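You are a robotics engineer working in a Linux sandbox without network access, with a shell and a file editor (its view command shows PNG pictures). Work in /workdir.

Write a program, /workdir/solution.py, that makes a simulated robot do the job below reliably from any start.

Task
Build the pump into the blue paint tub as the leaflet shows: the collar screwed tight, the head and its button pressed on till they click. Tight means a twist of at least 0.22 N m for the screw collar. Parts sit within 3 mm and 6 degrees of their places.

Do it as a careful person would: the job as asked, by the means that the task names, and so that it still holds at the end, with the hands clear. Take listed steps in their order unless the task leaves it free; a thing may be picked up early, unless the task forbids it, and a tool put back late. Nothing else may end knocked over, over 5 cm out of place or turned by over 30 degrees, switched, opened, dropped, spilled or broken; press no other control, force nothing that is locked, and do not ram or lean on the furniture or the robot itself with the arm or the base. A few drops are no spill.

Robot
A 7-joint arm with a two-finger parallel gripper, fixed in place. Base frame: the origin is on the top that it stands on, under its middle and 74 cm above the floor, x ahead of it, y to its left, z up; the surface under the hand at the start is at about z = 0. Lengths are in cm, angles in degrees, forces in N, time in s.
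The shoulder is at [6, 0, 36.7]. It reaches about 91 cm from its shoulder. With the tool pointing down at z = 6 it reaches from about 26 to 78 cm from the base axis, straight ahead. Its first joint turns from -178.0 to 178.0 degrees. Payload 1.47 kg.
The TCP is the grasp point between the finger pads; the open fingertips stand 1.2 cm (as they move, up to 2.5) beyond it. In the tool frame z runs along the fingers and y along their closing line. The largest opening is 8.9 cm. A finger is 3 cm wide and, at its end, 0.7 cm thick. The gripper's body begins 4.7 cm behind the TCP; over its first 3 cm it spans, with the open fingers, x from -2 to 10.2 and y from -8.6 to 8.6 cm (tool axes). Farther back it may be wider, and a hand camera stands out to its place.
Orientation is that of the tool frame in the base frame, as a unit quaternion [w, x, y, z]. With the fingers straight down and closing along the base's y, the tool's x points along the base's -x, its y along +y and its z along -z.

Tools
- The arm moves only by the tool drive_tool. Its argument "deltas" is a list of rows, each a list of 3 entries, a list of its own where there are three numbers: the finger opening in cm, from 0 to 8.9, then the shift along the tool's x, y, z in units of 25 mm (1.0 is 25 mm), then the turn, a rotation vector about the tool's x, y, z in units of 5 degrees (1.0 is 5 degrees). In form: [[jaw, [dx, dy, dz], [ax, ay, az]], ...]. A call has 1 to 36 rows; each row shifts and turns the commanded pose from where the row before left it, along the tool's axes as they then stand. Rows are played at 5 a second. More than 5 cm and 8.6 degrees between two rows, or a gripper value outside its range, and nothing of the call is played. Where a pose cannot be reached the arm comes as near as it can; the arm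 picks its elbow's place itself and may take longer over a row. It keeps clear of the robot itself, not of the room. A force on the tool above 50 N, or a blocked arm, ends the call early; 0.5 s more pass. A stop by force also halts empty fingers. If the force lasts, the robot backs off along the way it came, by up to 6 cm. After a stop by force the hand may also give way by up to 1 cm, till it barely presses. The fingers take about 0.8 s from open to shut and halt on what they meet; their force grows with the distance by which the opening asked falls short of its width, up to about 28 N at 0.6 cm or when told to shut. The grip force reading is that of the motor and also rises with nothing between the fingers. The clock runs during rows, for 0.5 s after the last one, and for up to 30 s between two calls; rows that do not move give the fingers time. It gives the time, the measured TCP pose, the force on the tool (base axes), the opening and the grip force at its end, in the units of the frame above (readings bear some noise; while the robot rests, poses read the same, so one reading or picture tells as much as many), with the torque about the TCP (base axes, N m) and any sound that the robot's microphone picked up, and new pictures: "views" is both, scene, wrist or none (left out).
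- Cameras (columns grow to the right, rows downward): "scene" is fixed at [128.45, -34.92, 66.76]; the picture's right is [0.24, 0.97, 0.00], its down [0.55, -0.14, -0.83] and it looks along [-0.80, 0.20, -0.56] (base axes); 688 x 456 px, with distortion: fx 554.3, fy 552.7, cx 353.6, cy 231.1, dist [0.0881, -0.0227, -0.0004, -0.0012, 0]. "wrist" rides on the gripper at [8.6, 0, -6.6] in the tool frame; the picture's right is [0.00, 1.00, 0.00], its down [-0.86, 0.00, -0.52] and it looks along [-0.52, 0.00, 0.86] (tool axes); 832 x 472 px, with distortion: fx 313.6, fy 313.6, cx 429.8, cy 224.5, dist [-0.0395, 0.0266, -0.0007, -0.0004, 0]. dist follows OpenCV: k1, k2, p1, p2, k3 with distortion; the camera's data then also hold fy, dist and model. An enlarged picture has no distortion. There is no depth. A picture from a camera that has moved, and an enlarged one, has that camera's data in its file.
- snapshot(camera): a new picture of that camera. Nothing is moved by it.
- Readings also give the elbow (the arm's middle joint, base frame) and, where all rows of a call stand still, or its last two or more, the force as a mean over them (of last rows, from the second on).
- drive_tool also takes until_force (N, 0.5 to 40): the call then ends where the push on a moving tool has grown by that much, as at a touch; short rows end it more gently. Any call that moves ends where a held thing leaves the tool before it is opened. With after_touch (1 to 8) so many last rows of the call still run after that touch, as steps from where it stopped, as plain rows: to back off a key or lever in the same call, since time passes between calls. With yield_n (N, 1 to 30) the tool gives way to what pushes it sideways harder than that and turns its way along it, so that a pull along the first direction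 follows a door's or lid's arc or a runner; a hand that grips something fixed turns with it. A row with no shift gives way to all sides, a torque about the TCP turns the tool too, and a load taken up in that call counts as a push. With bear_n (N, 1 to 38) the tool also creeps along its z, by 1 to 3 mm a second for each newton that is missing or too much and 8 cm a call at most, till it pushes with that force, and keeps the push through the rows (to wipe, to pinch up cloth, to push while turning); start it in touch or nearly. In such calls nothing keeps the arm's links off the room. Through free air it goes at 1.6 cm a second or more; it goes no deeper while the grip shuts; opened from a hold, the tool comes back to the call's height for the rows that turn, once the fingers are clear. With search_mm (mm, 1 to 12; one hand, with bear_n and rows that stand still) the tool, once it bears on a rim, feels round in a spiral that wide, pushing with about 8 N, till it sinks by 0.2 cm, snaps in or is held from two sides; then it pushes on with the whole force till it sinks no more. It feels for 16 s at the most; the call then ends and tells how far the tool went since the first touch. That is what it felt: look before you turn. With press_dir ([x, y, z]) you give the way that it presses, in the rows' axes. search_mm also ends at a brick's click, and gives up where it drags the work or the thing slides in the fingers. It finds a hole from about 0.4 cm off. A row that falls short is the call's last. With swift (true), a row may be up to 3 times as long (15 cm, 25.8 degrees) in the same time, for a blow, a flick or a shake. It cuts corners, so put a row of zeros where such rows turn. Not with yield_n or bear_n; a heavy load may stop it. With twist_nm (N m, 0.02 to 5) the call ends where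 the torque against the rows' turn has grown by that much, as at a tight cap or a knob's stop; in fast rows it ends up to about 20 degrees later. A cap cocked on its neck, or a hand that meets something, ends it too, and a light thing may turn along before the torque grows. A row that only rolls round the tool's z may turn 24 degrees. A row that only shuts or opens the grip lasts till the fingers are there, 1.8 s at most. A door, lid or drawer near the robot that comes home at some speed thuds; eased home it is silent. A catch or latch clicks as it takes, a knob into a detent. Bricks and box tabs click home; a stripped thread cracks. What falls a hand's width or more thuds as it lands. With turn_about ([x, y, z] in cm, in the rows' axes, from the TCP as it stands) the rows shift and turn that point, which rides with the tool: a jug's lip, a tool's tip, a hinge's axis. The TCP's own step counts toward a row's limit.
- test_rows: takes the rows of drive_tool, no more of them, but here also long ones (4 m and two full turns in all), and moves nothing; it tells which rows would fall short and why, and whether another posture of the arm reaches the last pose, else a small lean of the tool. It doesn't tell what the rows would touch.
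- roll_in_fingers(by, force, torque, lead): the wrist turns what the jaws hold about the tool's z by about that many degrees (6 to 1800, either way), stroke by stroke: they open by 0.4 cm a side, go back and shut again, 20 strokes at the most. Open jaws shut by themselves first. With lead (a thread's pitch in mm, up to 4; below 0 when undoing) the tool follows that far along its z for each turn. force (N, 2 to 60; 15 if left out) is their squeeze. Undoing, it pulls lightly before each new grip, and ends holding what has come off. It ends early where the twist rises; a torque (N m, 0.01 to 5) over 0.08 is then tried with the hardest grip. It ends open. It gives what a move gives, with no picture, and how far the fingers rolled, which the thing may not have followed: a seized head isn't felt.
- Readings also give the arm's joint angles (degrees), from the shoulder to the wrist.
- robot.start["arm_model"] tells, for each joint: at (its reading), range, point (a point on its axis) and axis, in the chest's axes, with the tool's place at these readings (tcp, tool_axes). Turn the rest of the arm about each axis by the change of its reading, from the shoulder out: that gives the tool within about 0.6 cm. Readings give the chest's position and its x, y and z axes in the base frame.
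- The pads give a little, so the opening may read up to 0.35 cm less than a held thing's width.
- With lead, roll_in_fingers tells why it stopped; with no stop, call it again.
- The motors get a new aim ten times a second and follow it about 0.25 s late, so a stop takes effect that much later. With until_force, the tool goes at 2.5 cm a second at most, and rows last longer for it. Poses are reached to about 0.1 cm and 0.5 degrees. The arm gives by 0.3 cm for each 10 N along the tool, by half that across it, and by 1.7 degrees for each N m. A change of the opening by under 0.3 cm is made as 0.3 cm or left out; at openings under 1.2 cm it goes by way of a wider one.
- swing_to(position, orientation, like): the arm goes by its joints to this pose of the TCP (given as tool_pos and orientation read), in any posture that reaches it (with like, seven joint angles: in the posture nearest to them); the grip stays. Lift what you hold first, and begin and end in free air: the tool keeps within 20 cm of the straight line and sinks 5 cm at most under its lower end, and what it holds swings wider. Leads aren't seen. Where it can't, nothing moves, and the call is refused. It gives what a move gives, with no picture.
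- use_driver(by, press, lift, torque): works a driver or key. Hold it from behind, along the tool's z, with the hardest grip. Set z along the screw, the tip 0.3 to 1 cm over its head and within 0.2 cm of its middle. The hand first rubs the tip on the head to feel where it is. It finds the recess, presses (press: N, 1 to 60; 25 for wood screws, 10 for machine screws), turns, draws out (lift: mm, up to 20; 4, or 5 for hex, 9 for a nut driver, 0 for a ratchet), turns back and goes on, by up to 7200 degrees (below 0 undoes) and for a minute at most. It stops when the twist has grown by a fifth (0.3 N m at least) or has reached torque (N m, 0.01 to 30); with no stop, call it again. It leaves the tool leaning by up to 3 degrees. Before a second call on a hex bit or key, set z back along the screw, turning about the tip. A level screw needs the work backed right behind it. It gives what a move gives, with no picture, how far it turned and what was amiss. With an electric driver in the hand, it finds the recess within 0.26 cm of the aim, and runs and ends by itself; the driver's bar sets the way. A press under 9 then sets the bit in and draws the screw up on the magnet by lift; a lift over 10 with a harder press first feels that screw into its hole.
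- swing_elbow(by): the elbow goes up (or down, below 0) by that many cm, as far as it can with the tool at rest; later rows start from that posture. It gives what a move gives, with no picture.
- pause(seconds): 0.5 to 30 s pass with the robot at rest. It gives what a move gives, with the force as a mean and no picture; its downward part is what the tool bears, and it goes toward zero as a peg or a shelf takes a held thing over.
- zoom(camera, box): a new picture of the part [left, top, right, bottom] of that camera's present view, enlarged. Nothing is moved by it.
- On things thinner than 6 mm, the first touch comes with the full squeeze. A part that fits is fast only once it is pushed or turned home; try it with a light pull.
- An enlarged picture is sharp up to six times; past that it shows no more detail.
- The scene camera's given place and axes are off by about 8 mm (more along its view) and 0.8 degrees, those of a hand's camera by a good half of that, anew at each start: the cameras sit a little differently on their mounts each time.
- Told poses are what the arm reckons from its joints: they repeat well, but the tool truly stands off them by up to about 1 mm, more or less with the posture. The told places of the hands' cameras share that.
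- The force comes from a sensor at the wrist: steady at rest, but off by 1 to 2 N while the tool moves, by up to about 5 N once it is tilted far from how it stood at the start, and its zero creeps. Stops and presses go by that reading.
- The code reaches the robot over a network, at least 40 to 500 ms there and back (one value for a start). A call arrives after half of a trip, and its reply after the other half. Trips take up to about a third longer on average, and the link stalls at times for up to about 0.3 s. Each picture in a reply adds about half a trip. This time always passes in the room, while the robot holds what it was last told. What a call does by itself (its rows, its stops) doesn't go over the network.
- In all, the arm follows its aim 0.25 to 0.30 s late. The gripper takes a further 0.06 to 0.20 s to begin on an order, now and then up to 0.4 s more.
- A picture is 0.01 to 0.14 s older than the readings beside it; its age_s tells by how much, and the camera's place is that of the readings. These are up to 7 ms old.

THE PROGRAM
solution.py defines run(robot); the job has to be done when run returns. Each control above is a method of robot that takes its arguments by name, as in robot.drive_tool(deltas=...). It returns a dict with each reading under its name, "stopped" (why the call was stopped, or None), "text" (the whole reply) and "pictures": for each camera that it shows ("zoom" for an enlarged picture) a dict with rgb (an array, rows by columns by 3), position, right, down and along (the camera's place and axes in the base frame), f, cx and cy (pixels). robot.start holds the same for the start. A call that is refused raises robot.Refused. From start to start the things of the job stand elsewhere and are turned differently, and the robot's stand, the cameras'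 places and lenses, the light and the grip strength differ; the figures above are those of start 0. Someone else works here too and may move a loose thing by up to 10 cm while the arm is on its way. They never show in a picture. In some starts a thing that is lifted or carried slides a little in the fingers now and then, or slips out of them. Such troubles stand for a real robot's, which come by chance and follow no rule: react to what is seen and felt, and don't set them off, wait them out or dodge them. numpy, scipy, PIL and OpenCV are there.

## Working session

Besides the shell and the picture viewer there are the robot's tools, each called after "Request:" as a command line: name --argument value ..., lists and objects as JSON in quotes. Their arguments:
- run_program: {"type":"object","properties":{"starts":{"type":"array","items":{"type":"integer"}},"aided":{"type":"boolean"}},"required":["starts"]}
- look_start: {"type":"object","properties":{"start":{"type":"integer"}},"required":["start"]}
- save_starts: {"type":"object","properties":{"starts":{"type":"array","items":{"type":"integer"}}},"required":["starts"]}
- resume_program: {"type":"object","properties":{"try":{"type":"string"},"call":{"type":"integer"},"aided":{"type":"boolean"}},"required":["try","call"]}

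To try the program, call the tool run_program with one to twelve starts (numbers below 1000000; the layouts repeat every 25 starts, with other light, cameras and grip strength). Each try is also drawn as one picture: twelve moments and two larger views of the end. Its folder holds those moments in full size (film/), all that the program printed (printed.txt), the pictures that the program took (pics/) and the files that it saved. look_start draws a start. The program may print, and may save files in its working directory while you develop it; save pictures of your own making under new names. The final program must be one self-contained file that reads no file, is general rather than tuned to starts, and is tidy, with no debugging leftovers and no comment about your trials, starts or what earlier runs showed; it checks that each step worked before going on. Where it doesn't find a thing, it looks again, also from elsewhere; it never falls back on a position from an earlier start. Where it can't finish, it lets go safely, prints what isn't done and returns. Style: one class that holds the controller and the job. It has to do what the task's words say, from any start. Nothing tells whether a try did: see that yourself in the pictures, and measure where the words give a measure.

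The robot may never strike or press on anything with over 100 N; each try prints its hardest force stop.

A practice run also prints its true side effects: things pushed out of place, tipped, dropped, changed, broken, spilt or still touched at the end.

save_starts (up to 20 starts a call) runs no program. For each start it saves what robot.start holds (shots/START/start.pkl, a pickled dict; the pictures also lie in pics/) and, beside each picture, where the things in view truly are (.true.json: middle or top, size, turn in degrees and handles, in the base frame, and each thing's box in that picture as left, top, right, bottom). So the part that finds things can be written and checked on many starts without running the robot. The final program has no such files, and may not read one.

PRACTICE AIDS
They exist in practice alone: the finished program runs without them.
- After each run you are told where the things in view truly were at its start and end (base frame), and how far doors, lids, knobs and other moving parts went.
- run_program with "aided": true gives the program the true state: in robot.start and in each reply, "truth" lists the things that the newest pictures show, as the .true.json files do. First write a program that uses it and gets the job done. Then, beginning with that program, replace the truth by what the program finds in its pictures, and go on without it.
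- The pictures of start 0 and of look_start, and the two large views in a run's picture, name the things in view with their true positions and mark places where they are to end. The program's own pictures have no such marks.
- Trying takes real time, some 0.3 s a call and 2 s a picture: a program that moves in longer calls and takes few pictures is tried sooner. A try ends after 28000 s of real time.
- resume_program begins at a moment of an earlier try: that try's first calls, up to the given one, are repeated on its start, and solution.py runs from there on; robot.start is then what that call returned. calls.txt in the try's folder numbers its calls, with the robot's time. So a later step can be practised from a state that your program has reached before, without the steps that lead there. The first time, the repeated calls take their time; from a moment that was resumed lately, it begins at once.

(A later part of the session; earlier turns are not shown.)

View /workdir/viz/l1.png

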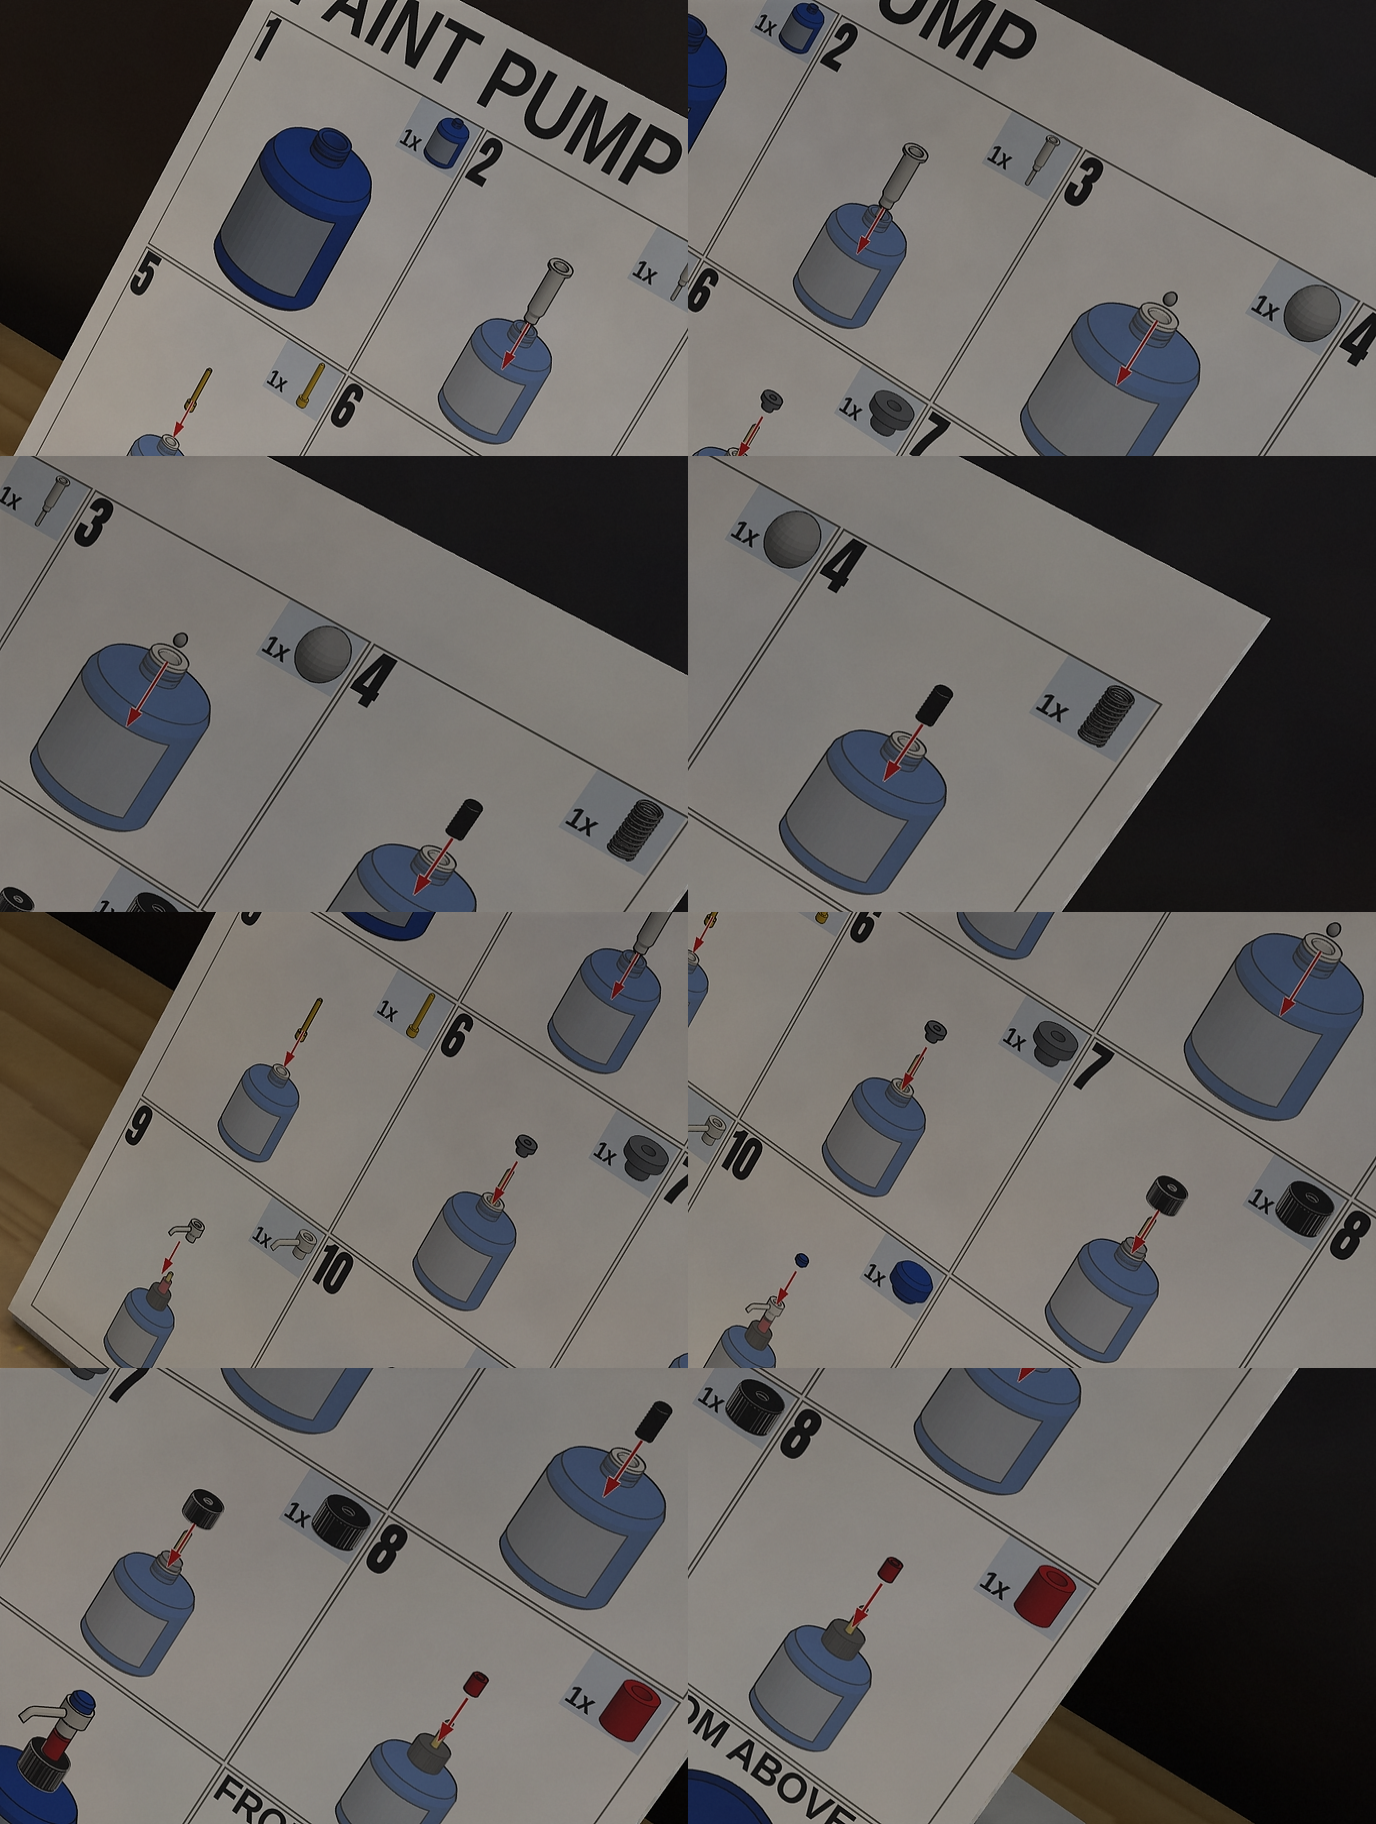

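View /workdir/viz/l2.png

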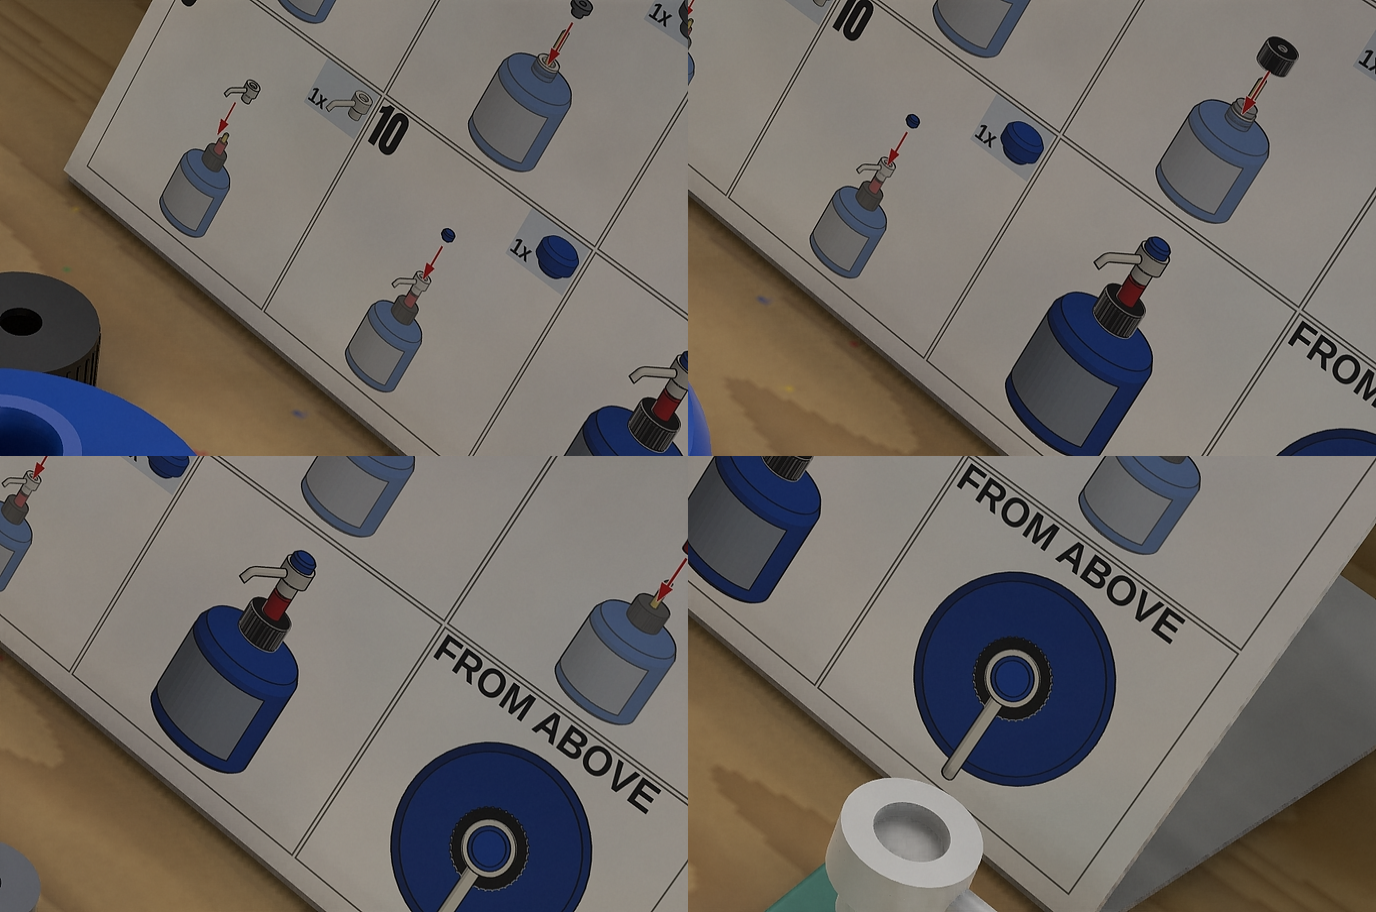

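```bash
cd /workdir; mkdir -p dev; cat > dev/kin0.py <<'E'
import numpy as np, pickle
from scipy.spatial.transform import Rotation as Ro
def fk_model(m,q):
    R=np.eye(3);t=np.zeros(3); pts=[];axs=[]
    for p,a,q0,qq in zip(m['point'],m['axis'],m['at'],q):
        p=np.array(p);a=np.array(a)/np.linalg.norm(a)
        pts.append(R@p+t);axs.append(R@a)
        r=Ro.from_rotvec(a*np.radians(qq-q0)).as_matrix()
        t=R@(p-r@p)+t;R=R@r
    return R@np.array(m['tcp'])+t,R@np.array(m['tool_axes']).T,np.array(pts),np.array(axs)
np.set_printoptions(precision=3,suppress=True)
for s in (0,1,5,10):
    m=pickle.load(open(f'shots/{s}/start.pkl','rb'))['arm_model']
    p,R,pts,axs=fk_model(m,np.zeros(7))
    print(s,p,R.ravel()); 
    if s<2: print(np.hstack([pts,axs]))
E
python3 dev/kin0.py
cat > solution.py <<'E'
import json, os, numpy as np
def run(robot):
    print(os.getcwd(), os.listdir('.'), os.path.exists('/workdir/dev/kin0.py'), os.cpu_count())
    def show(r):
        print({k:v for k,v in r.items() if k not in ('pictures','text','truth','arm_model','chest axes')})
    r=robot.drive_tool(deltas=[[8.9,[1,0,0],[0,0,0]]]*2); print(r['text']); show(r)
    r=robot.pause(seconds=0.5); print(r['text'])
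    for i in range(4):
        r=robot.drive_tool(deltas=[[8.9,[0.02,0,0],[0,0,0]]]); print(r['tool_pos'],r['time_s'])
    for i in range(3):
        r=robot.drive_tool(deltas=[[8.9,[0,0,0],[0,0,0]]]); print(r['tool_pos'],r['time_s'])
    r=robot.drive_tool(deltas=[[8.9,[0,1,0],[0,0,1.7]]]*6); print(r['tool_pos'],r['orientation'],r['time_s'])
    r=robot.pause(seconds=0.5); print(r['tool_pos'],r['orientation'],r['time_s'])
    r=robot.test_rows(deltas=[[8.9,[-10,0,0],[0,0,0]]]*4); print(r)
    r=robot.test_rows(deltas=[[8.9,[-1,0,0],[0,0,0]]]*2); print(r)
    r=robot.swing_elbow(by=5); print(r['text'])
    r=robot.swing_to(position=[45,0,35],orientation=[0,1,0,0],like=[0,0,0,90,0,90,0]); print(r['text'])
    r=robot.snapshot(camera='wrist'); print(r['text'], r.keys())
    r=robot.zoom(camera='wrist',box=[300,200,560,400]); print(r['text'], {k:v for k,v in r['pictures']['zoom'].items() if k!='rgb'},r['pictures']['zoom']['rgb'].shape)
    for w in (6,4,2,1,0,0):
        r=robot.drive_tool(deltas=[[w,[0,0,0],[0,0,0]]]); print(r['tool_pos'],r['gripper_width'],r['finger_force'],r['time_s'])
E
```

```text
0 [-4.103  0.01  88.236] [-1. -0.  0.  0. -1.  0.  0.  0.  1.]
[[ 6.     0.     0.     0.     0.     1.   ]
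 [ 6.     0.     0.     0.     1.     0.   ]
 [ 6.003 -0.    29.301  0.     0.     1.   ]
 [11.249 -0.002 29.3    0.     1.    -0.   ]
 [ 3.498  0.001 63.555  0.    -0.     1.   ]
 [ 3.498  0.001 63.555  0.     1.    -0.   ]
 [-4.103  0.008 73.256  0.     0.     1.   ]]
1 [-4.075  0.01  88.238] [-1.  0.  0. -0. -1.  0.  0.  0.  1.]
[[ 6.     0.     0.     0.     0.     1.   ]
 [ 6.     0.     0.     0.     1.     0.   ]
 [ 6.003  0.002 29.301  0.     0.     1.   ]
 [11.254  0.004 29.304  0.     1.    -0.   ]
 [ 3.506 -0.001 63.554  0.     0.     1.   ]
 [ 3.506 -0.001 63.554  0.     1.    -0.   ]
 [-4.084  0.002 73.258  0.     0.     1.   ]]
5 [-4.09  -0.013 88.245] [-1. -0.  0.  0. -1. -0.  0. -0.  1.]
10 [-4.077 -0.006 88.231] [-1.  0.  0. -0. -1. -0.  0. -0.  1.]
```

Request:
run_program --starts '[15]' --aided true

```text
start 15: the program ran to its end; ended at 23 s after 23 calls; force stops 0; side effects: none; picture: runs/004_start15/film.png
truly, at the start (base frame, cm): blue paint tub middle [50.3, -15.6, 7.5], turned -52.0 degrees; pump barrel middle [34.6, -7.0, 1.7], turned -134.0 degrees; valve ball middle [40.9, 2.7, 1.5], turned -168.0 degrees; pump spring middle [41.2, -5.0, 2.0], turned 54.0 degrees; pump piston middle [26.3, 9.0, 4.3], turned -161.0 degrees; guide bush middle [62.0, -10.3, 1.0], turned -165.0 degrees; lock sleeve middle [67.4, -33.6, 1.3], turned -45.0 degrees; screw collar middle [50.2, 4.1, 1.5], turned 31.0 degrees; pump head middle [74.4, -20.8, 5.6], turned 48.0 degrees; blue button middle [34.3, 13.4, 0.9], turned -43.0 degrees; well rack middle [37.6, 4.3, 2.4], turned -48.0 degrees; leaflet middle [72.3, 6.6, 13.3], turned -49.0 degrees
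truly, at the end (base frame, cm): blue paint tub middle [50.3, -15.6, 7.5], turned -52.0 degrees; pump barrel middle [34.6, -7.0, 1.7], turned -134.0 degrees; valve ball middle [40.9, 2.7, 1.5], turned -168.0 degrees; pump spring middle [41.2, -5.0, 2.0], turned 54.0 degrees; pump piston middle [26.3, 9.0, 4.3], turned -161.0 degrees; guide bush middle [62.0, -10.3, 1.0], turned -165.0 degrees; lock sleeve middle [67.4, -33.6, 1.3], turned -45.0 degrees; screw collar middle [50.2, 4.1, 1.5], turned 31.0 degrees; pump head middle [74.4, -20.8, 5.6], turned 48.0 degrees; blue button middle [34.3, 13.4, 0.9], turned -43.0 degrees; well rack middle [37.6, 4.3, 2.4], turned -48.0 degrees; leaflet middle [72.3, 6.6, 13.3], turned -49.0 degrees
pring', 'centre': [41.2, -5.0, 2.0], 'size': [2.1, 2.1, 4.0], 'yaw': 54.0, 'tilt': 0, 'foot_top_z': [0.0, 4.0]}, {'name': 'pump piston', 'centre': [26.3, 9.0, 4.3], 'size': [2.2, 2.2, 8.5], 'yaw': -161.0, 'tilt': 0, 'foot_top_z': [0.0, 8.5]}, {'name': 'guide bush', 'centre': [62.0, -10.3, 1.0], 'size': [3.7, 3.7, 2.0], 'yaw': -165.0, 'tilt': 0, 'foot_top_z': [0.0, 2.0]}, {'name': 'lock sleeve', 'centre': [67.4, -33.6, 1.3], 'size': [2.4, 2.4, 2.6], 'yaw': -45.0, 'tilt': 0, 'foot_top_z': [0.0, 2.6]}, {'name': 'screw collar', 'centre': [50.2, 4.1, 1.5], 'size': [5.4, 5.4, 3.0], 'yaw': 31.0, 'tilt': 0, 'foot_top_z': [0.0, 3.0]}, {'name': 'pump head', 'centre': [74.4, -20.8, 5.6], 'size': [3.8, 10.1, 3.6], 'yaw': 48.0, 'tilt': 3, 'foot_top_z': [3.5, 7.6]}, {'name': 'blue button', 'centre': [34.3, 13.4, 0.9], 'size': [3.0, 3.0, 1.7], 'yaw': -43.0, 'tilt': 0, 'foot_top_z': [0.0, 1.7]}, {'name': 'well rack', 'centre': [37.6, 4.3, 2.4], 'size': [7.0, 23.0, 4.8], 'yaw': -48.0, 'tilt': 0, 'foot_top_z': [0.0, 4.8]}, {'name': 'leaflet', 'centre':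 [72.3, 6.6, 13.3], 'size': [42.0, 19.3, 26.5], 'yaw': -49.0, 'tilt': 0, 'foot_top_z': [0.0, 26.5]}], 'pictures': {}}
time_s: 12.0
tool_pos: [45.82, 7.13, 39.43]
orientation: [-0.001, 0.427, 0.904, 0.0]
force: [0.0, 0.0, -0.1]
torque: [0.0, 0.0, 0.0]
gripper_width: 8.88
finger_force: 0.1
joint angles: [-130.4, -106.0, 27.4, 110.9, 84.0, 153.7, 175.3]
elbow: [26.91, 20.9, 33.09]
out of reach, approached as far as the arm can: row 1
chest position: [-0.01, 0.0, 36.71]
chest axes: [[1.0, 0.0, 0.0], [0.0, 1.0, 0.0], [0.0, 0.0, 1.0]]
time_s: 16.2
tool_pos: [45.03, -0.01, 34.99]
orientation: [0.0, 1.0, 0.0, 0.0]
force: [0.1, -0.2, 0.2]
torque: [0.02, -0.01, 0.0]
gripper_width: 8.88
finger_force: 0.1
joint angles: [0.1, -16.0, -0.1, 129.7, 0.0, 66.4, 0.0]
elbow: [2.99, -0.0, 66.3]
chest position: [-0.01, 0.0, 36.71]
chest axes: [[1.0, 0.0, 0.0], [0.0, 1.0, 0.0], [0.0, 0.0, 1.0]]
taken dict_keys(['stopped', 'text', 'taken', 'truth', 'pictures'])
2.34 times; it has an f, cx and cy of its own {'position': array([53.66, -0.07, 41.62]), 'right': array([-9.e-04, -1.e+00, -5.e-04]), 'down': array([-8.560e-01,  4.000e-04,  5.169e-01]), 'along': array([-0.5169,  0.0009, -0.856 ]), 'f': 732.4, 'cx': 415.2, 'cy': 57.5, 'age_s': 0.04} (474, 832, 3)
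[45.03, 0.0, 34.99] 6.0 0.1 17.8
[45.03, 0.0, 34.99] 4.0 0.0 19.0
[45.03, 0.0, 34.98] 2.0 0.1 20.2
[45.03, 0.0, 34.98] 1.0 0.1 21.2
[45.03, 0.0, 34.98] 0.0 22.8 22.2
[45.03, 0.0, 34.98] 0.0 22.5 23.0
```

```bash
cd /workdir; cut -c1-420 runs/004_start15/printed.txt | head -75 | grep -v '^chest\|^torque\|^gripper\|^finger'
```

```text
/workdir/runs/004_start15 ['.link', 'solution.py', 'printed.txt', 'pics'] True 2
time_s: 1.0
tool_pos: [40.84, -6.42, 39.43]
orientation: [0.001, 0.0, 1.0, 0.0]
force: [0.0, 0.3, -0.1]
joint angles: [-87.0, -51.6, 52.2, 126.4, 38.4, 90.9, 132.4]
elbow: [9.1, 21.22, 57.4]
joints allow a turn about the tool's z of: [80.0, -350.0]
{'stopped': None, 'time_s': 1.0, 'tool_pos': [40.84, -6.42, 39.43], 'orientation': [0.001, 0.0, 1.0, 0.0], 'force': [0.0, 0.3, -0.1], 'torque': [-0.04, 0.01, 0.0], 'gripper_width': 8.88, 'finger_force': 0.0, 'joint angles': [-87.0, -51.6, 52.2, 126.4, 38.4, 90.9, 132.4], 'elbow': [9.1, 21.22, 57.4], "joints allow a turn about the tool's z of": [80.0, -350.0], 'chest position': [-0.01, 0.0, 36.71]}
time_s: 2.1
tool_pos: [40.88, -6.41, 39.47]
orientation: [0.0, 0.0, 1.0, 0.0]
force: [0.1, 0.0, -0.3]
mean force: [0.09, -0.09, -0.07]
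joint angles: [-87.2, -51.5, 52.4, 126.2, 38.3, 91.0, 132.5]
elbow: [9.09, 21.1, 57.5]
[40.76, -6.43, 39.46] 2.9
[40.76, -6.43, 39.46] 3.7
[40.69, -6.43, 39.44] 4.6
[40.69, -6.43, 39.45] 5.4
[40.7, -6.43, 39.45] 6.2
[40.7, -6.43, 39.45] 7.0
[40.7, -6.43, 39.45] 7.8
[45.83, 7.13, 39.39] [0.0, 0.428, 0.904, -0.002] 9.9
[45.82, 7.13, 39.44] [-0.001, 0.427, 0.904, 0.0] 10.9
{'stopped': None, 'text': 'would fall short: row 1, 2, 3, 4 (row 1: joint 7 at its end (1 is at the shoulder); short by 14.1 cm and 1.0 degrees; no clear posture reaches the last pose from here)', 'would fall short': 'row 1, 2, 3, 4 (row 1: joint 7 at its end (1 is at the shoulder); short by 14.1 cm and 1.0 degrees; no clear posture reaches the last pose from here)', 'truth': [{'name': 'blue paint tub', 'centre': [50
{'stopped': None, 'text': 'every row is in reach', 'every row is in reach': '', 'truth': [{'name': 'blue paint tub', 'centre': [50.3, -15.6, 7.5], 'size': [14.0, 14.0, 15.0], 'yaw': -52.0, 'tilt': 0, 'foot_top_z': [0.0, 15.0]}, {'name': 'pump barrel', 'centre': [34.6, -7.0, 1.7], 'size': [4.2, 4.2, 13.9], 'yaw': -134.0, 'tilt': 80, 'foot_top_z': [-2.0, 5.4]}, {'name': 'valve ball', 'centre': [40.9, 2.7, 1.5], 'size':
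time_s: 12.0
tool_pos: [45.82, 7.13, 39.43]
orientation: [-0.001, 0.427, 0.904, 0.0]
force: [0.0, 0.0, -0.1]
joint angles: [-130.4, -106.0, 27.4, 110.9, 84.0, 153.7, 175.3]
elbow: [26.91, 20.9, 33.09]
out of reach, approached as far as the arm can: row 1
time_s: 16.2
tool_pos: [45.03, -0.01, 34.99]
orientation: [0.0, 1.0, 0.0, 0.0]
force: [0.1, -0.2, 0.2]
joint angles: [0.1, -16.0, -0.1, 129.7, 0.0, 66.4, 0.0]
elbow: [2.99, -0.0, 66.3]
taken dict_keys(['stopped', 'text', 'taken', 'truth', 'pictures'])
2.34 times; it has an f, cx and cy of its own {'position': array([53.66, -0.07, 41.62]), 'right': array([-9.e-04, -1.e+00, -5.e-04]), 'down': array([-8.560e-01,  4.000e-04,  5.169e-01]), 'along': array([-0.5169,  0.0009, -0.856 ]), 'f': 732.4, 'cx': 415.2, 'cy': 57.5, 'age_s': 0.04} (474, 832, 3)
[45.03, 0.0, 34.99] 6.0 0.1 17.8
[45.03, 0.0, 34.99] 4.0 0.0 19.0
[45.03, 0.0, 34.98] 2.0 0.1 20.2
[45.03, 0.0, 34.98] 1.0 0.1 21.2
[45.03, 0.0, 34.98] 0.0 22.8 22.2
[45.03, 0.0, 34.98] 0.0 22.5 23.0
```

```bash
cd /workdir; cat > dev/lib.py <<'E'
import numpy as np, json, pickle, cv2
from scipy.spatial.transform import Rotation as Ro
np.set_printoptions(precision=3,suppress=True,linewidth=160)
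def unit(v): v=np.asarray(v,float); return v/np.linalg.norm(v,axis=-1,keepdims=True)
def rot(v): return Ro.from_rotvec(v).as_matrix()
def q2R(q): return Ro.from_quat([q[1],q[2],q[3],q[0]]).as_matrix()
def R2q(R): x,y,z,w=Ro.from_matrix(R).as_quat(); return [float(w),float(x),float(y),float(z)]
def toolR(yaw,tilt=0):
    # x of the tool (camera side) heads along yaw; tilt>0 lifts the camera side, fingers point toward yaw
    a=np.radians(yaw); x=np.array([np.cos(a),np.sin(a),0]); z=np.array([0,0,-1.]); t=np.radians(tilt)
    x2=x*np.cos(t)-z*np.sin(t); z2=z*np.cos(t)+x*np.sin(t)
    return np.stack([x2,np.cross(z2,x2),z2],1)
CAM=np.array([8.6,0,-6.6]); CAMR=np.array([[0,1,0],[-.856,0,-.517],[-.517,0,.856]])
class Dev:
    def __init__(s,robot):
        s.r=robot; s.last=robot.start; s.jaw=min(8.9,robot.start['gripper_width']+.02); s.sync(); s.truth={}; s.note(robot.start)
    def note(s,r):
        for x in r.get('truth',[]) or []: s.truth[x['name']]=x
        if 'tool_pos' in r: s.last=r
        return r
    def sync(s): s.p=np.array(s.last['tool_pos']); s.R=q2R(s.last['orientation'])
    def rows(s,p,R,step=4,ang=8,jaw=None):
        if jaw is not None: s.jaw=jaw
        w=Ro.from_matrix(s.R.T@R).as_rotvec(); n=int(max(1,np.ceil(np.linalg.norm(p-s.p)/step),np.ceil(np.degrees(np.linalg.norm(w))/ang)))
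        out=[]
        for i in range(n):
            Ri=s.R@rot(w*i/n)
            out.append([s.jaw,(Ri.T@(p-s.p)/n/2.5).tolist(),(np.degrees(w)/n/5).tolist()])
        return out
    def go(s,p,R=None,step=4,ang=8,jaw=None,**k):
        p=np.array(p,float); R=s.R if R is None else R
        rows=s.rows(p,R,step,ang,jaw)
        for i in range(0,len(rows),36):
            r=s.note(s.r.drive_tool(deltas=rows[i:i+36],**k))
            if r['stopped']: s.sync(); return r
        s.p,s.R=p,R
        return r
    def grip(s,w,n=2):
        s.jaw=w; return s.note(s.r.drive_tool(deltas=[[w,[0,0,0],[0,0,0]]]*n))
    def swing(s,p,R,like=None):
        if like is None:
            a=np.degrees(np.arctan2(p[1],p[0]-6)); y=np.degrees(np.arctan2(R[1,1],R[0,1]))+90
            like=[a,-10,0,110,0,60,(a-y+180)%360-180]
        r=s.note(s.r.swing_to(position=[float(x) for x in p],orientation=R2q(R),like=[float(x) for x in like])); s.p,s.R=np.array(p,float),R; return r
    def zoom(s,P,rad,cam='wrist',name=None):
        if cam=='wrist':
            c=s.p+s.R@CAM; A=CAMR@s.R.T; f,cx,cy,W,H=313.6,429.8,224.5,832,472
        else:
            d=s.r.start['pictures']['scene'] if not hasattr(s,'scene') else s.scene; c=d['position']; A=np.array([d['right'],d['down'],d['along']]); f,cx,cy,W,H=d['f'],d['cx'],d['cy'],688,456
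        v=A@(np.array(P)-c); u=f*v[:2]/v[2]+[cx,cy]; h=max(f*rad/v[2],H/12); w=h*W/H
        box=[int(max(0,u[0]-w)),int(max(0,u[1]-h)),int(min(W,u[0]+w)),int(min(H,u[1]+h))]
        r=s.note(s.r.zoom(camera=cam,box=box)); pic=r['pictures']['zoom']
        if name: pickle.dump(dict(pic=pic,p=s.p,R=s.R,truth=s.truth,last={k:v for k,v in s.last.items() if k!='pictures'}),open(name+'.pkl','wb'))
        return pic
    def say(s,tag=''):
        l=s.last; print(tag,'t',l['time_s'],'p',l['tool_pos'],'err',np.array(l['tool_pos'])-s.p,'q',l['joint angles'],'F',l['force'],'T',l['torque'],'w',l['gripper_width'],l['finger_force'],'stop',l['stopped'],
            [x for x in l['text'].split('\n') if not x.startswith(('time_s','tool_pos','orient','force','torque','gripper_w','finger_f','joint','elbow','chest'))])
E
cat > solution.py <<'E'
import sys; sys.path.insert(0,'/workdir/dev')
from lib import *
def run(robot):
    d=Dev(robot)
    sc=robot.start['pictures']['scene']
    # gripper pictures from the scene camera
    P=np.array([55,0,38.]); v=unit(P-sc['position'])
    az=np.degrees(np.arctan2(v[1],v[0])); el=np.degrees(np.arcsin(-v[2]))
    print(az,el)
    P=np.array([48,5,32.]); v=unit(P+[0,0,8]-sc['position'])
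    x=-v; z=unit(np.array([0,0,-1.])+v[2]*v); R0=np.stack([x,np.cross(z,x),z],1)
    for k,a in enumerate((0,90,-90)):
        R=R0@rot([0,0,np.radians(a)])
        d.swing(P,R); d.say()
        for w in (8.9,4,0) if k<2 else (3,):
            d.grip(w)
            d.zoom(P-R[:,2]*9,16,'scene',f'g{k}_{w}')
            if k==0: robot.snapshot(camera='wrist')
E
```

```text
(no output)
```

Request:
run_program --starts '[9]'

```text
start 9: the program ran to its end; ended at 24 s after 20 calls; force stops 0; side effects: none; picture: runs/005_start9/film.png
truly, at the start (base frame, cm): blue paint tub middle [41.6, 36.3, 7.5], turned 148.0 degrees; pump barrel middle [39.0, 14.1, 1.5], turned 176.0 degrees; valve ball middle [39.9, 22.4, 0.7], turned 171.0 degrees; pump spring middle [56.4, 31.3, 2.0], turned -19.0 degrees; pump piston middle [12.2, 45.4, 4.3], turned 16.0 degrees; guide bush middle [75.1, 31.0, 1.0], turned -169.0 degrees; lock sleeve middle [85.6, 14.7, 1.3], turned -59.0 degrees; screw collar middle [31.3, 17.6, 1.5], turned -92.0 degrees; pump head middle [67.3, 39.3, 5.6], turned 94.0 degrees; blue button middle [7.9, 40.2, 0.9], turned 50.0 degrees; well rack middle [23.0, 31.0, 2.4], turned 0.0 degrees; peg rack middle [64.6, 31.1, 2.7], turned 3.0 degrees
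truly, at the end (base frame, cm): blue paint tub middle [41.6, 36.3, 7.5], turned 148.0 degrees; pump barrel middle [39.0, 14.1, 1.5], turned 176.0 degrees; pump spring middle [56.4, 31.3, 2.0], turned -19.0 degrees; pump piston middle [12.2, 45.4, 4.3], turned 16.0 degrees; guide bush middle [75.1, 31.0, 1.0], turned -169.0 degrees; lock sleeve middle [85.6, 14.7, 1.3], turned -59.0 degrees; screw collar middle [31.3, 17.6, 1.5], turned -92.0 degrees; pump head middle [67.3, 39.3, 5.6], turned 94.0 degrees; blue button middle [7.9, 40.2, 0.9], turned 50.0 degrees; peg rack middle [64.6, 31.1, 2.7], turned 3.0 degrees
154.75710933438756 39.54037984729558
 t 4.8 p [48.03, 4.97, 32.04] err [ 0.03 -0.03  0.04] q [6.6, -23.5, 5.9, 151.1, -38.8, 30.4, 69.4] F [0.0, 0.1, -0.1] T [-0.01, -0.01, -0.01] w 8.87 0.0 stop None []
 t 12.3 p [48.02, 4.98, 32.03] err [ 0.02 -0.02  0.03] q [-22.4, -29.0, 35.6, 153.0, -11.4, 24.6, 139.4] F [0.2, 0.1, 0.0] T [-0.02, 0.0, -0.03] w 0.0 22.2 stop None []
 t 22.2 p [47.98, 4.99, 31.95] err [-0.02 -0.01 -0.05] q [8.0, -23.2, 4.8, 150.7, -39.2, 31.1, -20.2] F [0.1, -0.1, -0.3] T [0.01, -0.01, 0.01] w 0.0 21.9 stop None []
```

```bash
cd /workdir; cat > dev/gv.py <<'E'
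import sys; sys.path.insert(0,'/workdir/dev')
from lib import *
def proj(pic,X):
    A=np.array([pic['right'],pic['down'],pic['along']]); v=(np.array(X)-pic['position'])@A.T
    return v[...,:2]/v[...,2:]*pic['f']+[pic['cx'],pic['cy']]
ims=[]
for n in ['g0_8.9','g0_4','g0_0','g1_8.9','g1_0','g2_3']:
    d=pickle.load(open(f'runs/005_start9/{n}.pkl','rb')); pic=d['pic']; im=pic['rgb'][:,:,::-1].copy()
    im=(255*(im/255.)**.6).astype(np.uint8)
    im=cv2.resize(im,None,fx=1.5,fy=1.5,interpolation=cv2.INTER_CUBIC)
    for a in range(-12,13,2):
        for z in range(-24,5,2):
            X=d['p']+d['R']@([0,a,z] if n[1]=='0' else [a,0,z]); u=(proj(pic,X)+.5)*1.5-.5
            cv2.circle(im,tuple(int(round(x)) for x in u),2 if a%10==0 or z%10==0 else 1,(0,0,255) if a==0 or z==0 else (0,255,0),-1)
    h,w=im.shape[:2]; ims.append(im[:,w//2-290:w//2+290])
cv2.imwrite('viz/a.png',np.vstack([np.hstack(ims[:3]),np.hstack(ims[3:])]))
E
python3 dev/gv.py; ls runs/005_start9/pics
```

```text
000_scene.json
000_scene.png
000_wrist.json
000_wrist.png
004_zoom.json
004_zoom.png
005_wrist.json
005_wrist.png
007_zoom.json
007_zoom.png
008_wrist.json
008_wrist.png
010_zoom.json
010_zoom.png
011_wrist.json
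011_wrist.png
015_zoom.json
015_zoom.png
017_zoom.json
017_zoom.png
020_zoom.json
020_zoom.png
024_zoom.json
024_zoom.png
```

View /workdir/viz/a.png

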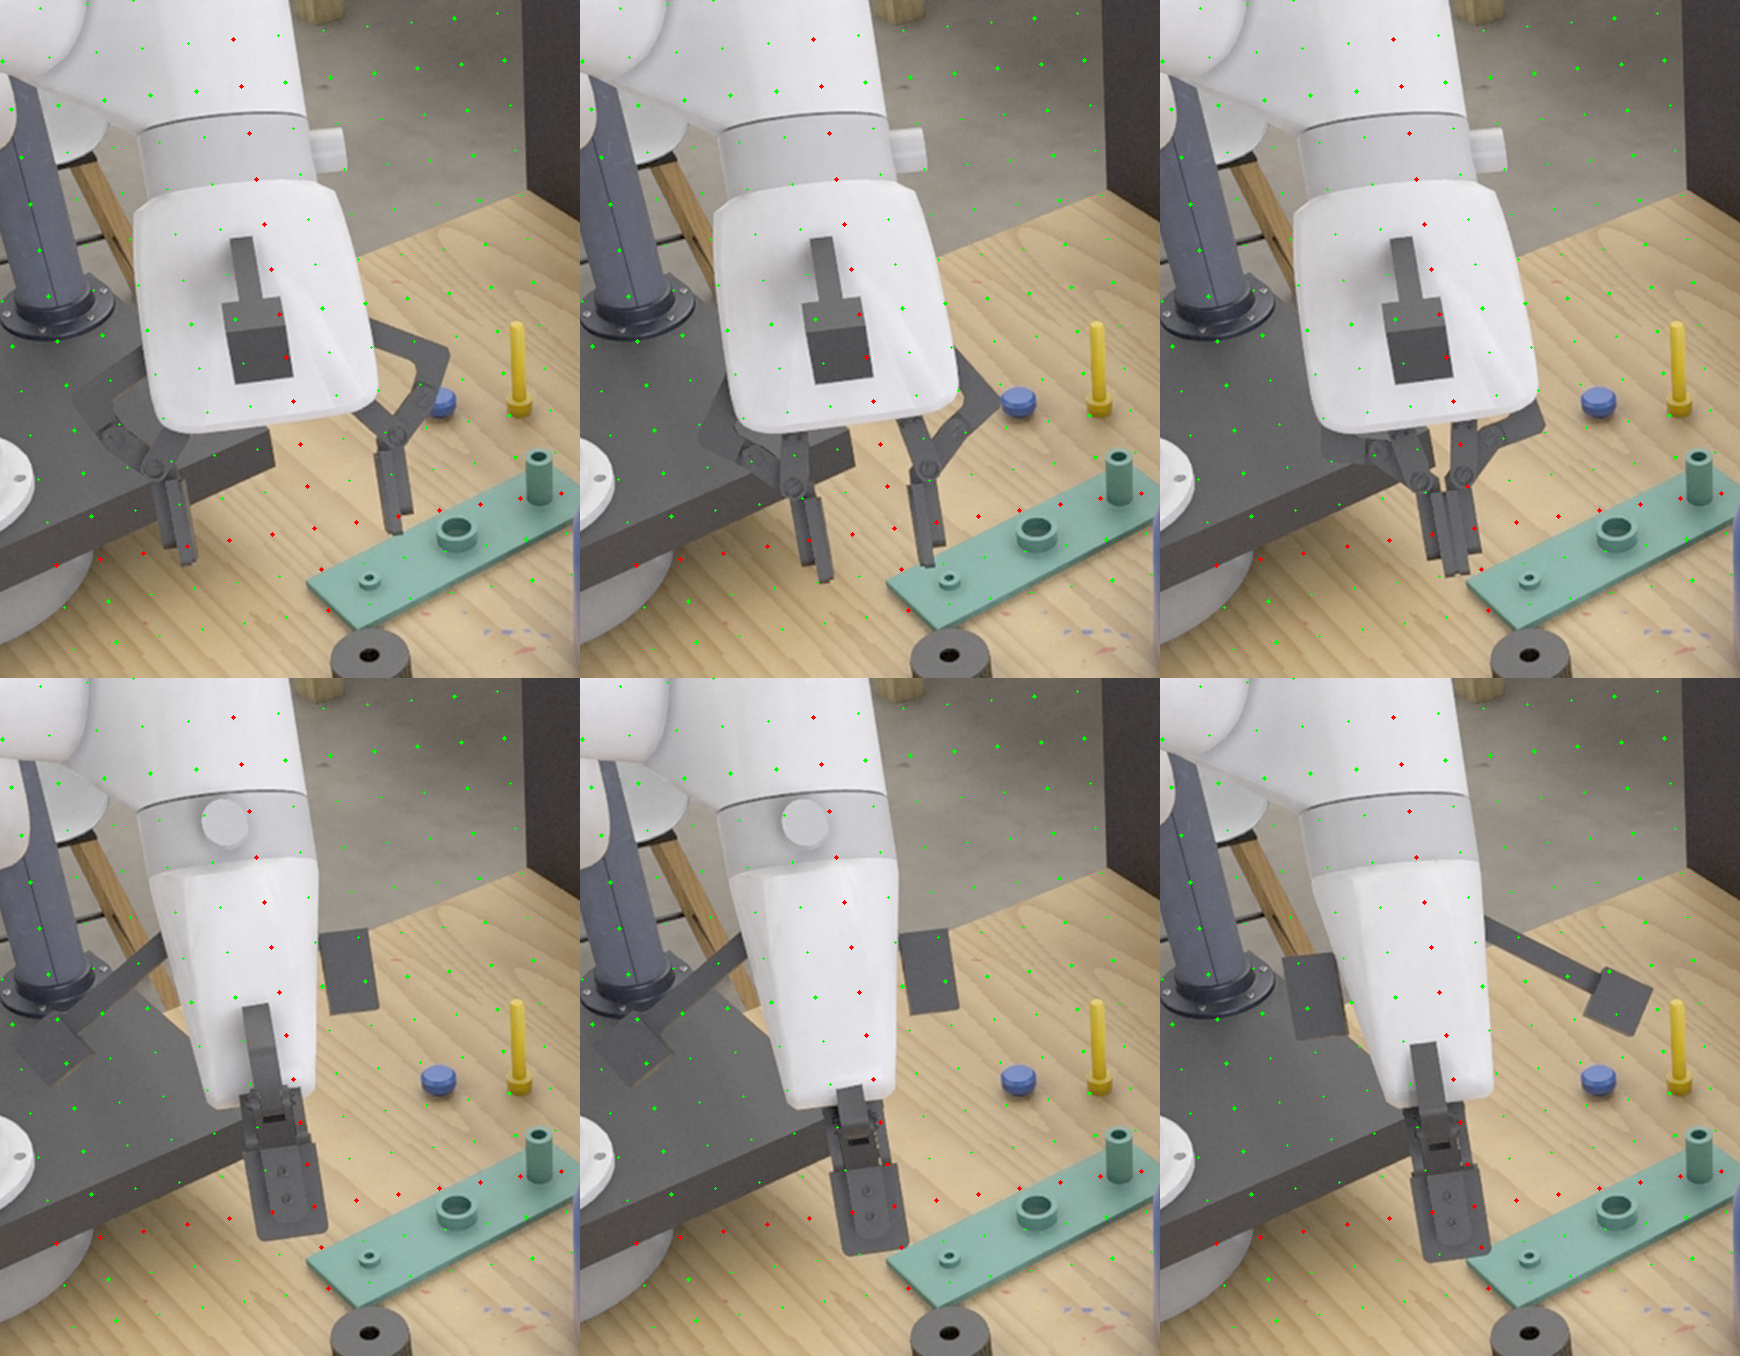

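```bash
cd /workdir; cat > solution.py <<'E'
import sys; sys.path.insert(0,'/workdir/dev')
from lib import *
def run(robot):
    d=Dev(robot)
    d.go(d.p+[0,0,5])
    T=dict(d.truth)
    def look(name,yaw,tilt,el,dist,rad,tag,dz=0):
        P=np.array(T[name]['centre'])+[0,0,dz]; R=toolR(yaw,tilt); a=np.radians(yaw); e=np.radians(el)
        c=P+dist*np.array([np.cos(a)*np.cos(e),np.sin(a)*np.cos(e),np.sin(e)])
        p=c-R@CAM
        try:
            d.swing(p,R)
        except robot.Refused as ex: print(tag,ex); return
        robot.pause(seconds=.5)
        d.say(tag); d.zoom(P,rad,'wrist',tag)
    d.swing([45,0,40],toolR(0))
    look('blue paint tub',-90,-20,40,26,3,'tub0',6.5)
    look('blue paint tub',-60,-25,30,40,10,'tub1',0)
    look('blue paint tub',-90,20,88,24,3,'tub2',7.5)
    look('pump barrel',-60,10,85,33,6,'barrel0')
    look('pump barrel',100,10,70,36,6,'barrel1')
    look('pump head',-5,0,50,34,4,'head0')
    look('pump head',-100,-15,40,34,4,'head1')
    look('pump head',-90,25,88,30,4,'head2')
    look('pump spring',-60,-20,40,36,2,'spring0')
    look('pump piston',-60,-20,35,34,5,'piston0')
    look('lock sleeve',-90,-20,35,34,2,'sleeve0')
    look('guide bush',-60,-10,50,40,2,'bush0')
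    look('blue button',-10,0,55,40,2,'button0')
    look('screw collar',30,0,55,38,3,'collar0')
    look('valve ball',60,10,70,40,2,'ball0')
E
```

```text
(no output)
```

Request:
run_program --starts '[14]' --aided true

```text
start 14: the program ran to its end; ended at 49 s after 41 calls; force stops 0; side effects: none; picture: runs/006_start14/film.png
truly, at the start (base frame, cm): blue paint tub middle [37.8, 16.4, 7.5], turned 61.0 degrees; pump barrel middle [55.0, 25.1, 1.5], turned -149.0 degrees; valve ball middle [30.3, 30.3, 0.7], turned 177.0 degrees; pump spring middle [73.3, 17.5, 2.0], turned 169.0 degrees; pump piston middle [50.4, 11.3, 4.3], turned 90.0 degrees; guide bush middle [44.7, 32.9, 1.0], turned 26.0 degrees; lock sleeve middle [43.3, 2.7, 1.3], turned -13.0 degrees; screw collar middle [13.1, 31.8, 1.5], turned -58.0 degrees; pump head middle [69.6, 26.7, 5.6], turned 85.0 degrees; blue button middle [38.8, 30.6, 0.9], turned 18.0 degrees; leaflet middle [43.0, 47.7, 13.3], turned 0.0 degrees; well rack middle [23.0, 21.0, 2.4], turned 0.0 degrees
truly, at the end (base frame, cm): blue paint tub middle [37.8, 16.4, 7.5], turned 61.0 degrees; pump barrel middle [55.0, 25.1, 1.5], turned -149.0 degrees; valve ball middle [30.3, 30.3, 0.7], turned 177.0 degrees; pump spring middle [73.3, 17.5, 2.0], turned 169.0 degrees; pump piston middle [50.4, 11.3, 4.3], turned 90.0 degrees; guide bush middle [44.7, 32.9, 1.0], turned 26.0 degrees; lock sleeve middle [43.3, 2.7, 1.3], turned -13.0 degrees; screw collar middle [13.1, 31.8, 1.5], turned -58.0 degrees; pump head middle [69.6, 26.7, 5.6], turned 85.0 degrees; blue button middle [38.8, 30.6, 0.9], turned 18.0 degrees; leaflet middle [43.0, 47.7, 13.3], turned 0.0 degrees; well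 rack middle [23.0, 21.0, 2.4], turned 0.0 degrees
tub0 t 6.6 p [37.78, 6.78, 27.42] err [-0.02  -0.042 -0.032] q [-25.1, -27.2, 23.7, 150.6, 35.3, 61.3, 67.1] F [0.2, 0.6, -0.4] T [-0.06, 0.01, 0.02] w 8.88 0.0 stop None []
tub1 t 9.5 p [49.85, -4.44, 25.13] err [ 0.021 -0.006 -0.023] q [-17.2, 12.7, 2.9, 113.7, 17.7, 72.4, 37.6] F [0.0, 0.2, -0.6] T [-0.03, -0.02, 0.0] w 8.88 0.1 stop None []
tub2 t 13.6 p [37.77, 21.36, 29.84] err [-0.03  -0.026 -0.002] q [38.4, -4.2, 4.0, 125.8, -15.2, 73.0, 138.8] F [0.9, -0.5, -0.2] T [0.05, 0.15, -0.07] w 8.88 0.0 stop None []
barrel0 t 16.4 p [52.83, 28.96, 26.42] err [0.054 0.009 0.039] q [37.2, 19.6, -2.1, 102.4, -10.5, 59.7, 100.7] F [0.5, -0.2, -0.3] T [0.04, 0.08, -0.01] w 8.88 0.0 stop None []
barrel1 t 22.0 p [54.16, 29.96, 27.33] err [ 0.026 -0.054 -0.006] q [26.4, 18.9, 2.5, 102.8, 10.7, 55.4, -77.1] F [0.4, 0.4, 0.0] T [-0.06, 0.05, 0.01] w 8.88 0.1 stop None []
head0 it found no way there; nothing moved
head1 t 27.6 p [66.84, 10.93, 23.35] err [0.024 0.017 0.044] q [6.7, 30.7, -1.2, 92.4, 18.7, 54.1, 95.1] F [0.1, 0.0, -0.2] T [0.02, 0.0, 0.01] w 8.88 0.0 stop None []
head2 it found no way there; nothing moved
spring0 it found no way there; nothing moved
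piston0 t 30.9 p [59.11, -3.9, 20.54] err [-0.046 -0.034 -0.001] q [-11.4, 29.2, 1.4, 97.2, 15.6, 67.5, 42.1] F [0.5, 0.7, -0.4] T [-0.08, 0.08, 0.05] w 8.88 0.0 stop None []
sleeve0 t 33.8 p [43.28, -14.86, 17.59] err [-0.02  -0.048  0.049] q [-37.1, 8.6, 7.5, 133.6, 21.7, 49.8, 44.5] F [-0.4, 0.0, -0.1] T [0.01, -0.04, -0.02] w 8.88 0.1 stop None []
bush0 t 37.8 p [52.77, 18.86, 26.61] err [ 0.022 -0.1   -0.025] q [17.6, 11.7, 0.5, 112.8, 11.4, 58.2, 72.0] F [0.2, -0.3, -0.1] T [0.04, 0.02, 0.0] w 8.88 0.1 stop None []
button0 t 40.5 p [52.97, 28.05, 27.06] err [ 0.045 -0.059 -0.006] q [29.5, 17.7, 1.6, 103.8, -0.7, 58.6, 41.0] F [-0.1, 0.1, -0.2] T [-0.01, -0.01, 0.0] w 8.88 0.1 stop None []
collar0 t 44.1 p [24.61, 38.43, 25.99] err [ 0.082  0.032 -0.038] q [54.9, -3.3, 9.2, 132.4, 0.7, 50.6, 33.6] F [0.1, 0.1, 0.0] T [-0.01, 0.02, 0.0] w 8.88 0.0 stop None []
ball0 t 47.9 p [33.46, 35.82, 30.25] err [-0.019  0.014 -0.045] q [50.5, -8.6, 1.5, 133.4, 2.2, 45.2, -9.5] F [0.3, 0.4, -0.1] T [-0.04, 0.03, 0.0] w 8.88 0.1 stop None []
```

```bash
cd /workdir; cat > dev/mont.py <<'E'
import sys, cv2, numpy as np, pickle, os
def load(f):
    if f.endswith('.pkl'): return pickle.load(open(f,'rb'))['pic']['rgb'][:,:,::-1].copy()
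    return cv2.imread(f)
def mont(fs,cols=3,w=520,crop=1.0,out='/workdir/viz/a.png',label=True):
    ims=[]
    for f in fs:
        im=load(f) if isinstance(f,str) else f
        H,W=im.shape[:2]; c=int(W*(1-crop)/2); im=im[:,c:W-c]
        im=cv2.resize(im,(w,int(round(im.shape[0]*w/im.shape[1]))),interpolation=cv2.INTER_AREA)
        if label and isinstance(f,str): cv2.putText(im,os.path.basename(f)[:-4],(4,14),0,.5,(0,255,255),1)
        ims.append(im)
    h=max(i.shape[0] for i in ims); ims=[cv2.copyMakeBorder(i,0,h-i.shape[0],0,0,0) for i in ims]
    while len(ims)%cols: ims.append(np.zeros_like(ims[0]))
    cv2.imwrite(out,np.vstack([np.hstack(ims[i:i+cols]) for i in range(0,len(ims),cols)]))
if __name__=='__main__': mont(sys.argv[4:],int(sys.argv[1]),int(sys.argv[2]),float(sys.argv[3]))
E
python3 dev/mont.py 3 560 0.72 runs/006_start14/*.pkl
```

```text
(no output)
```

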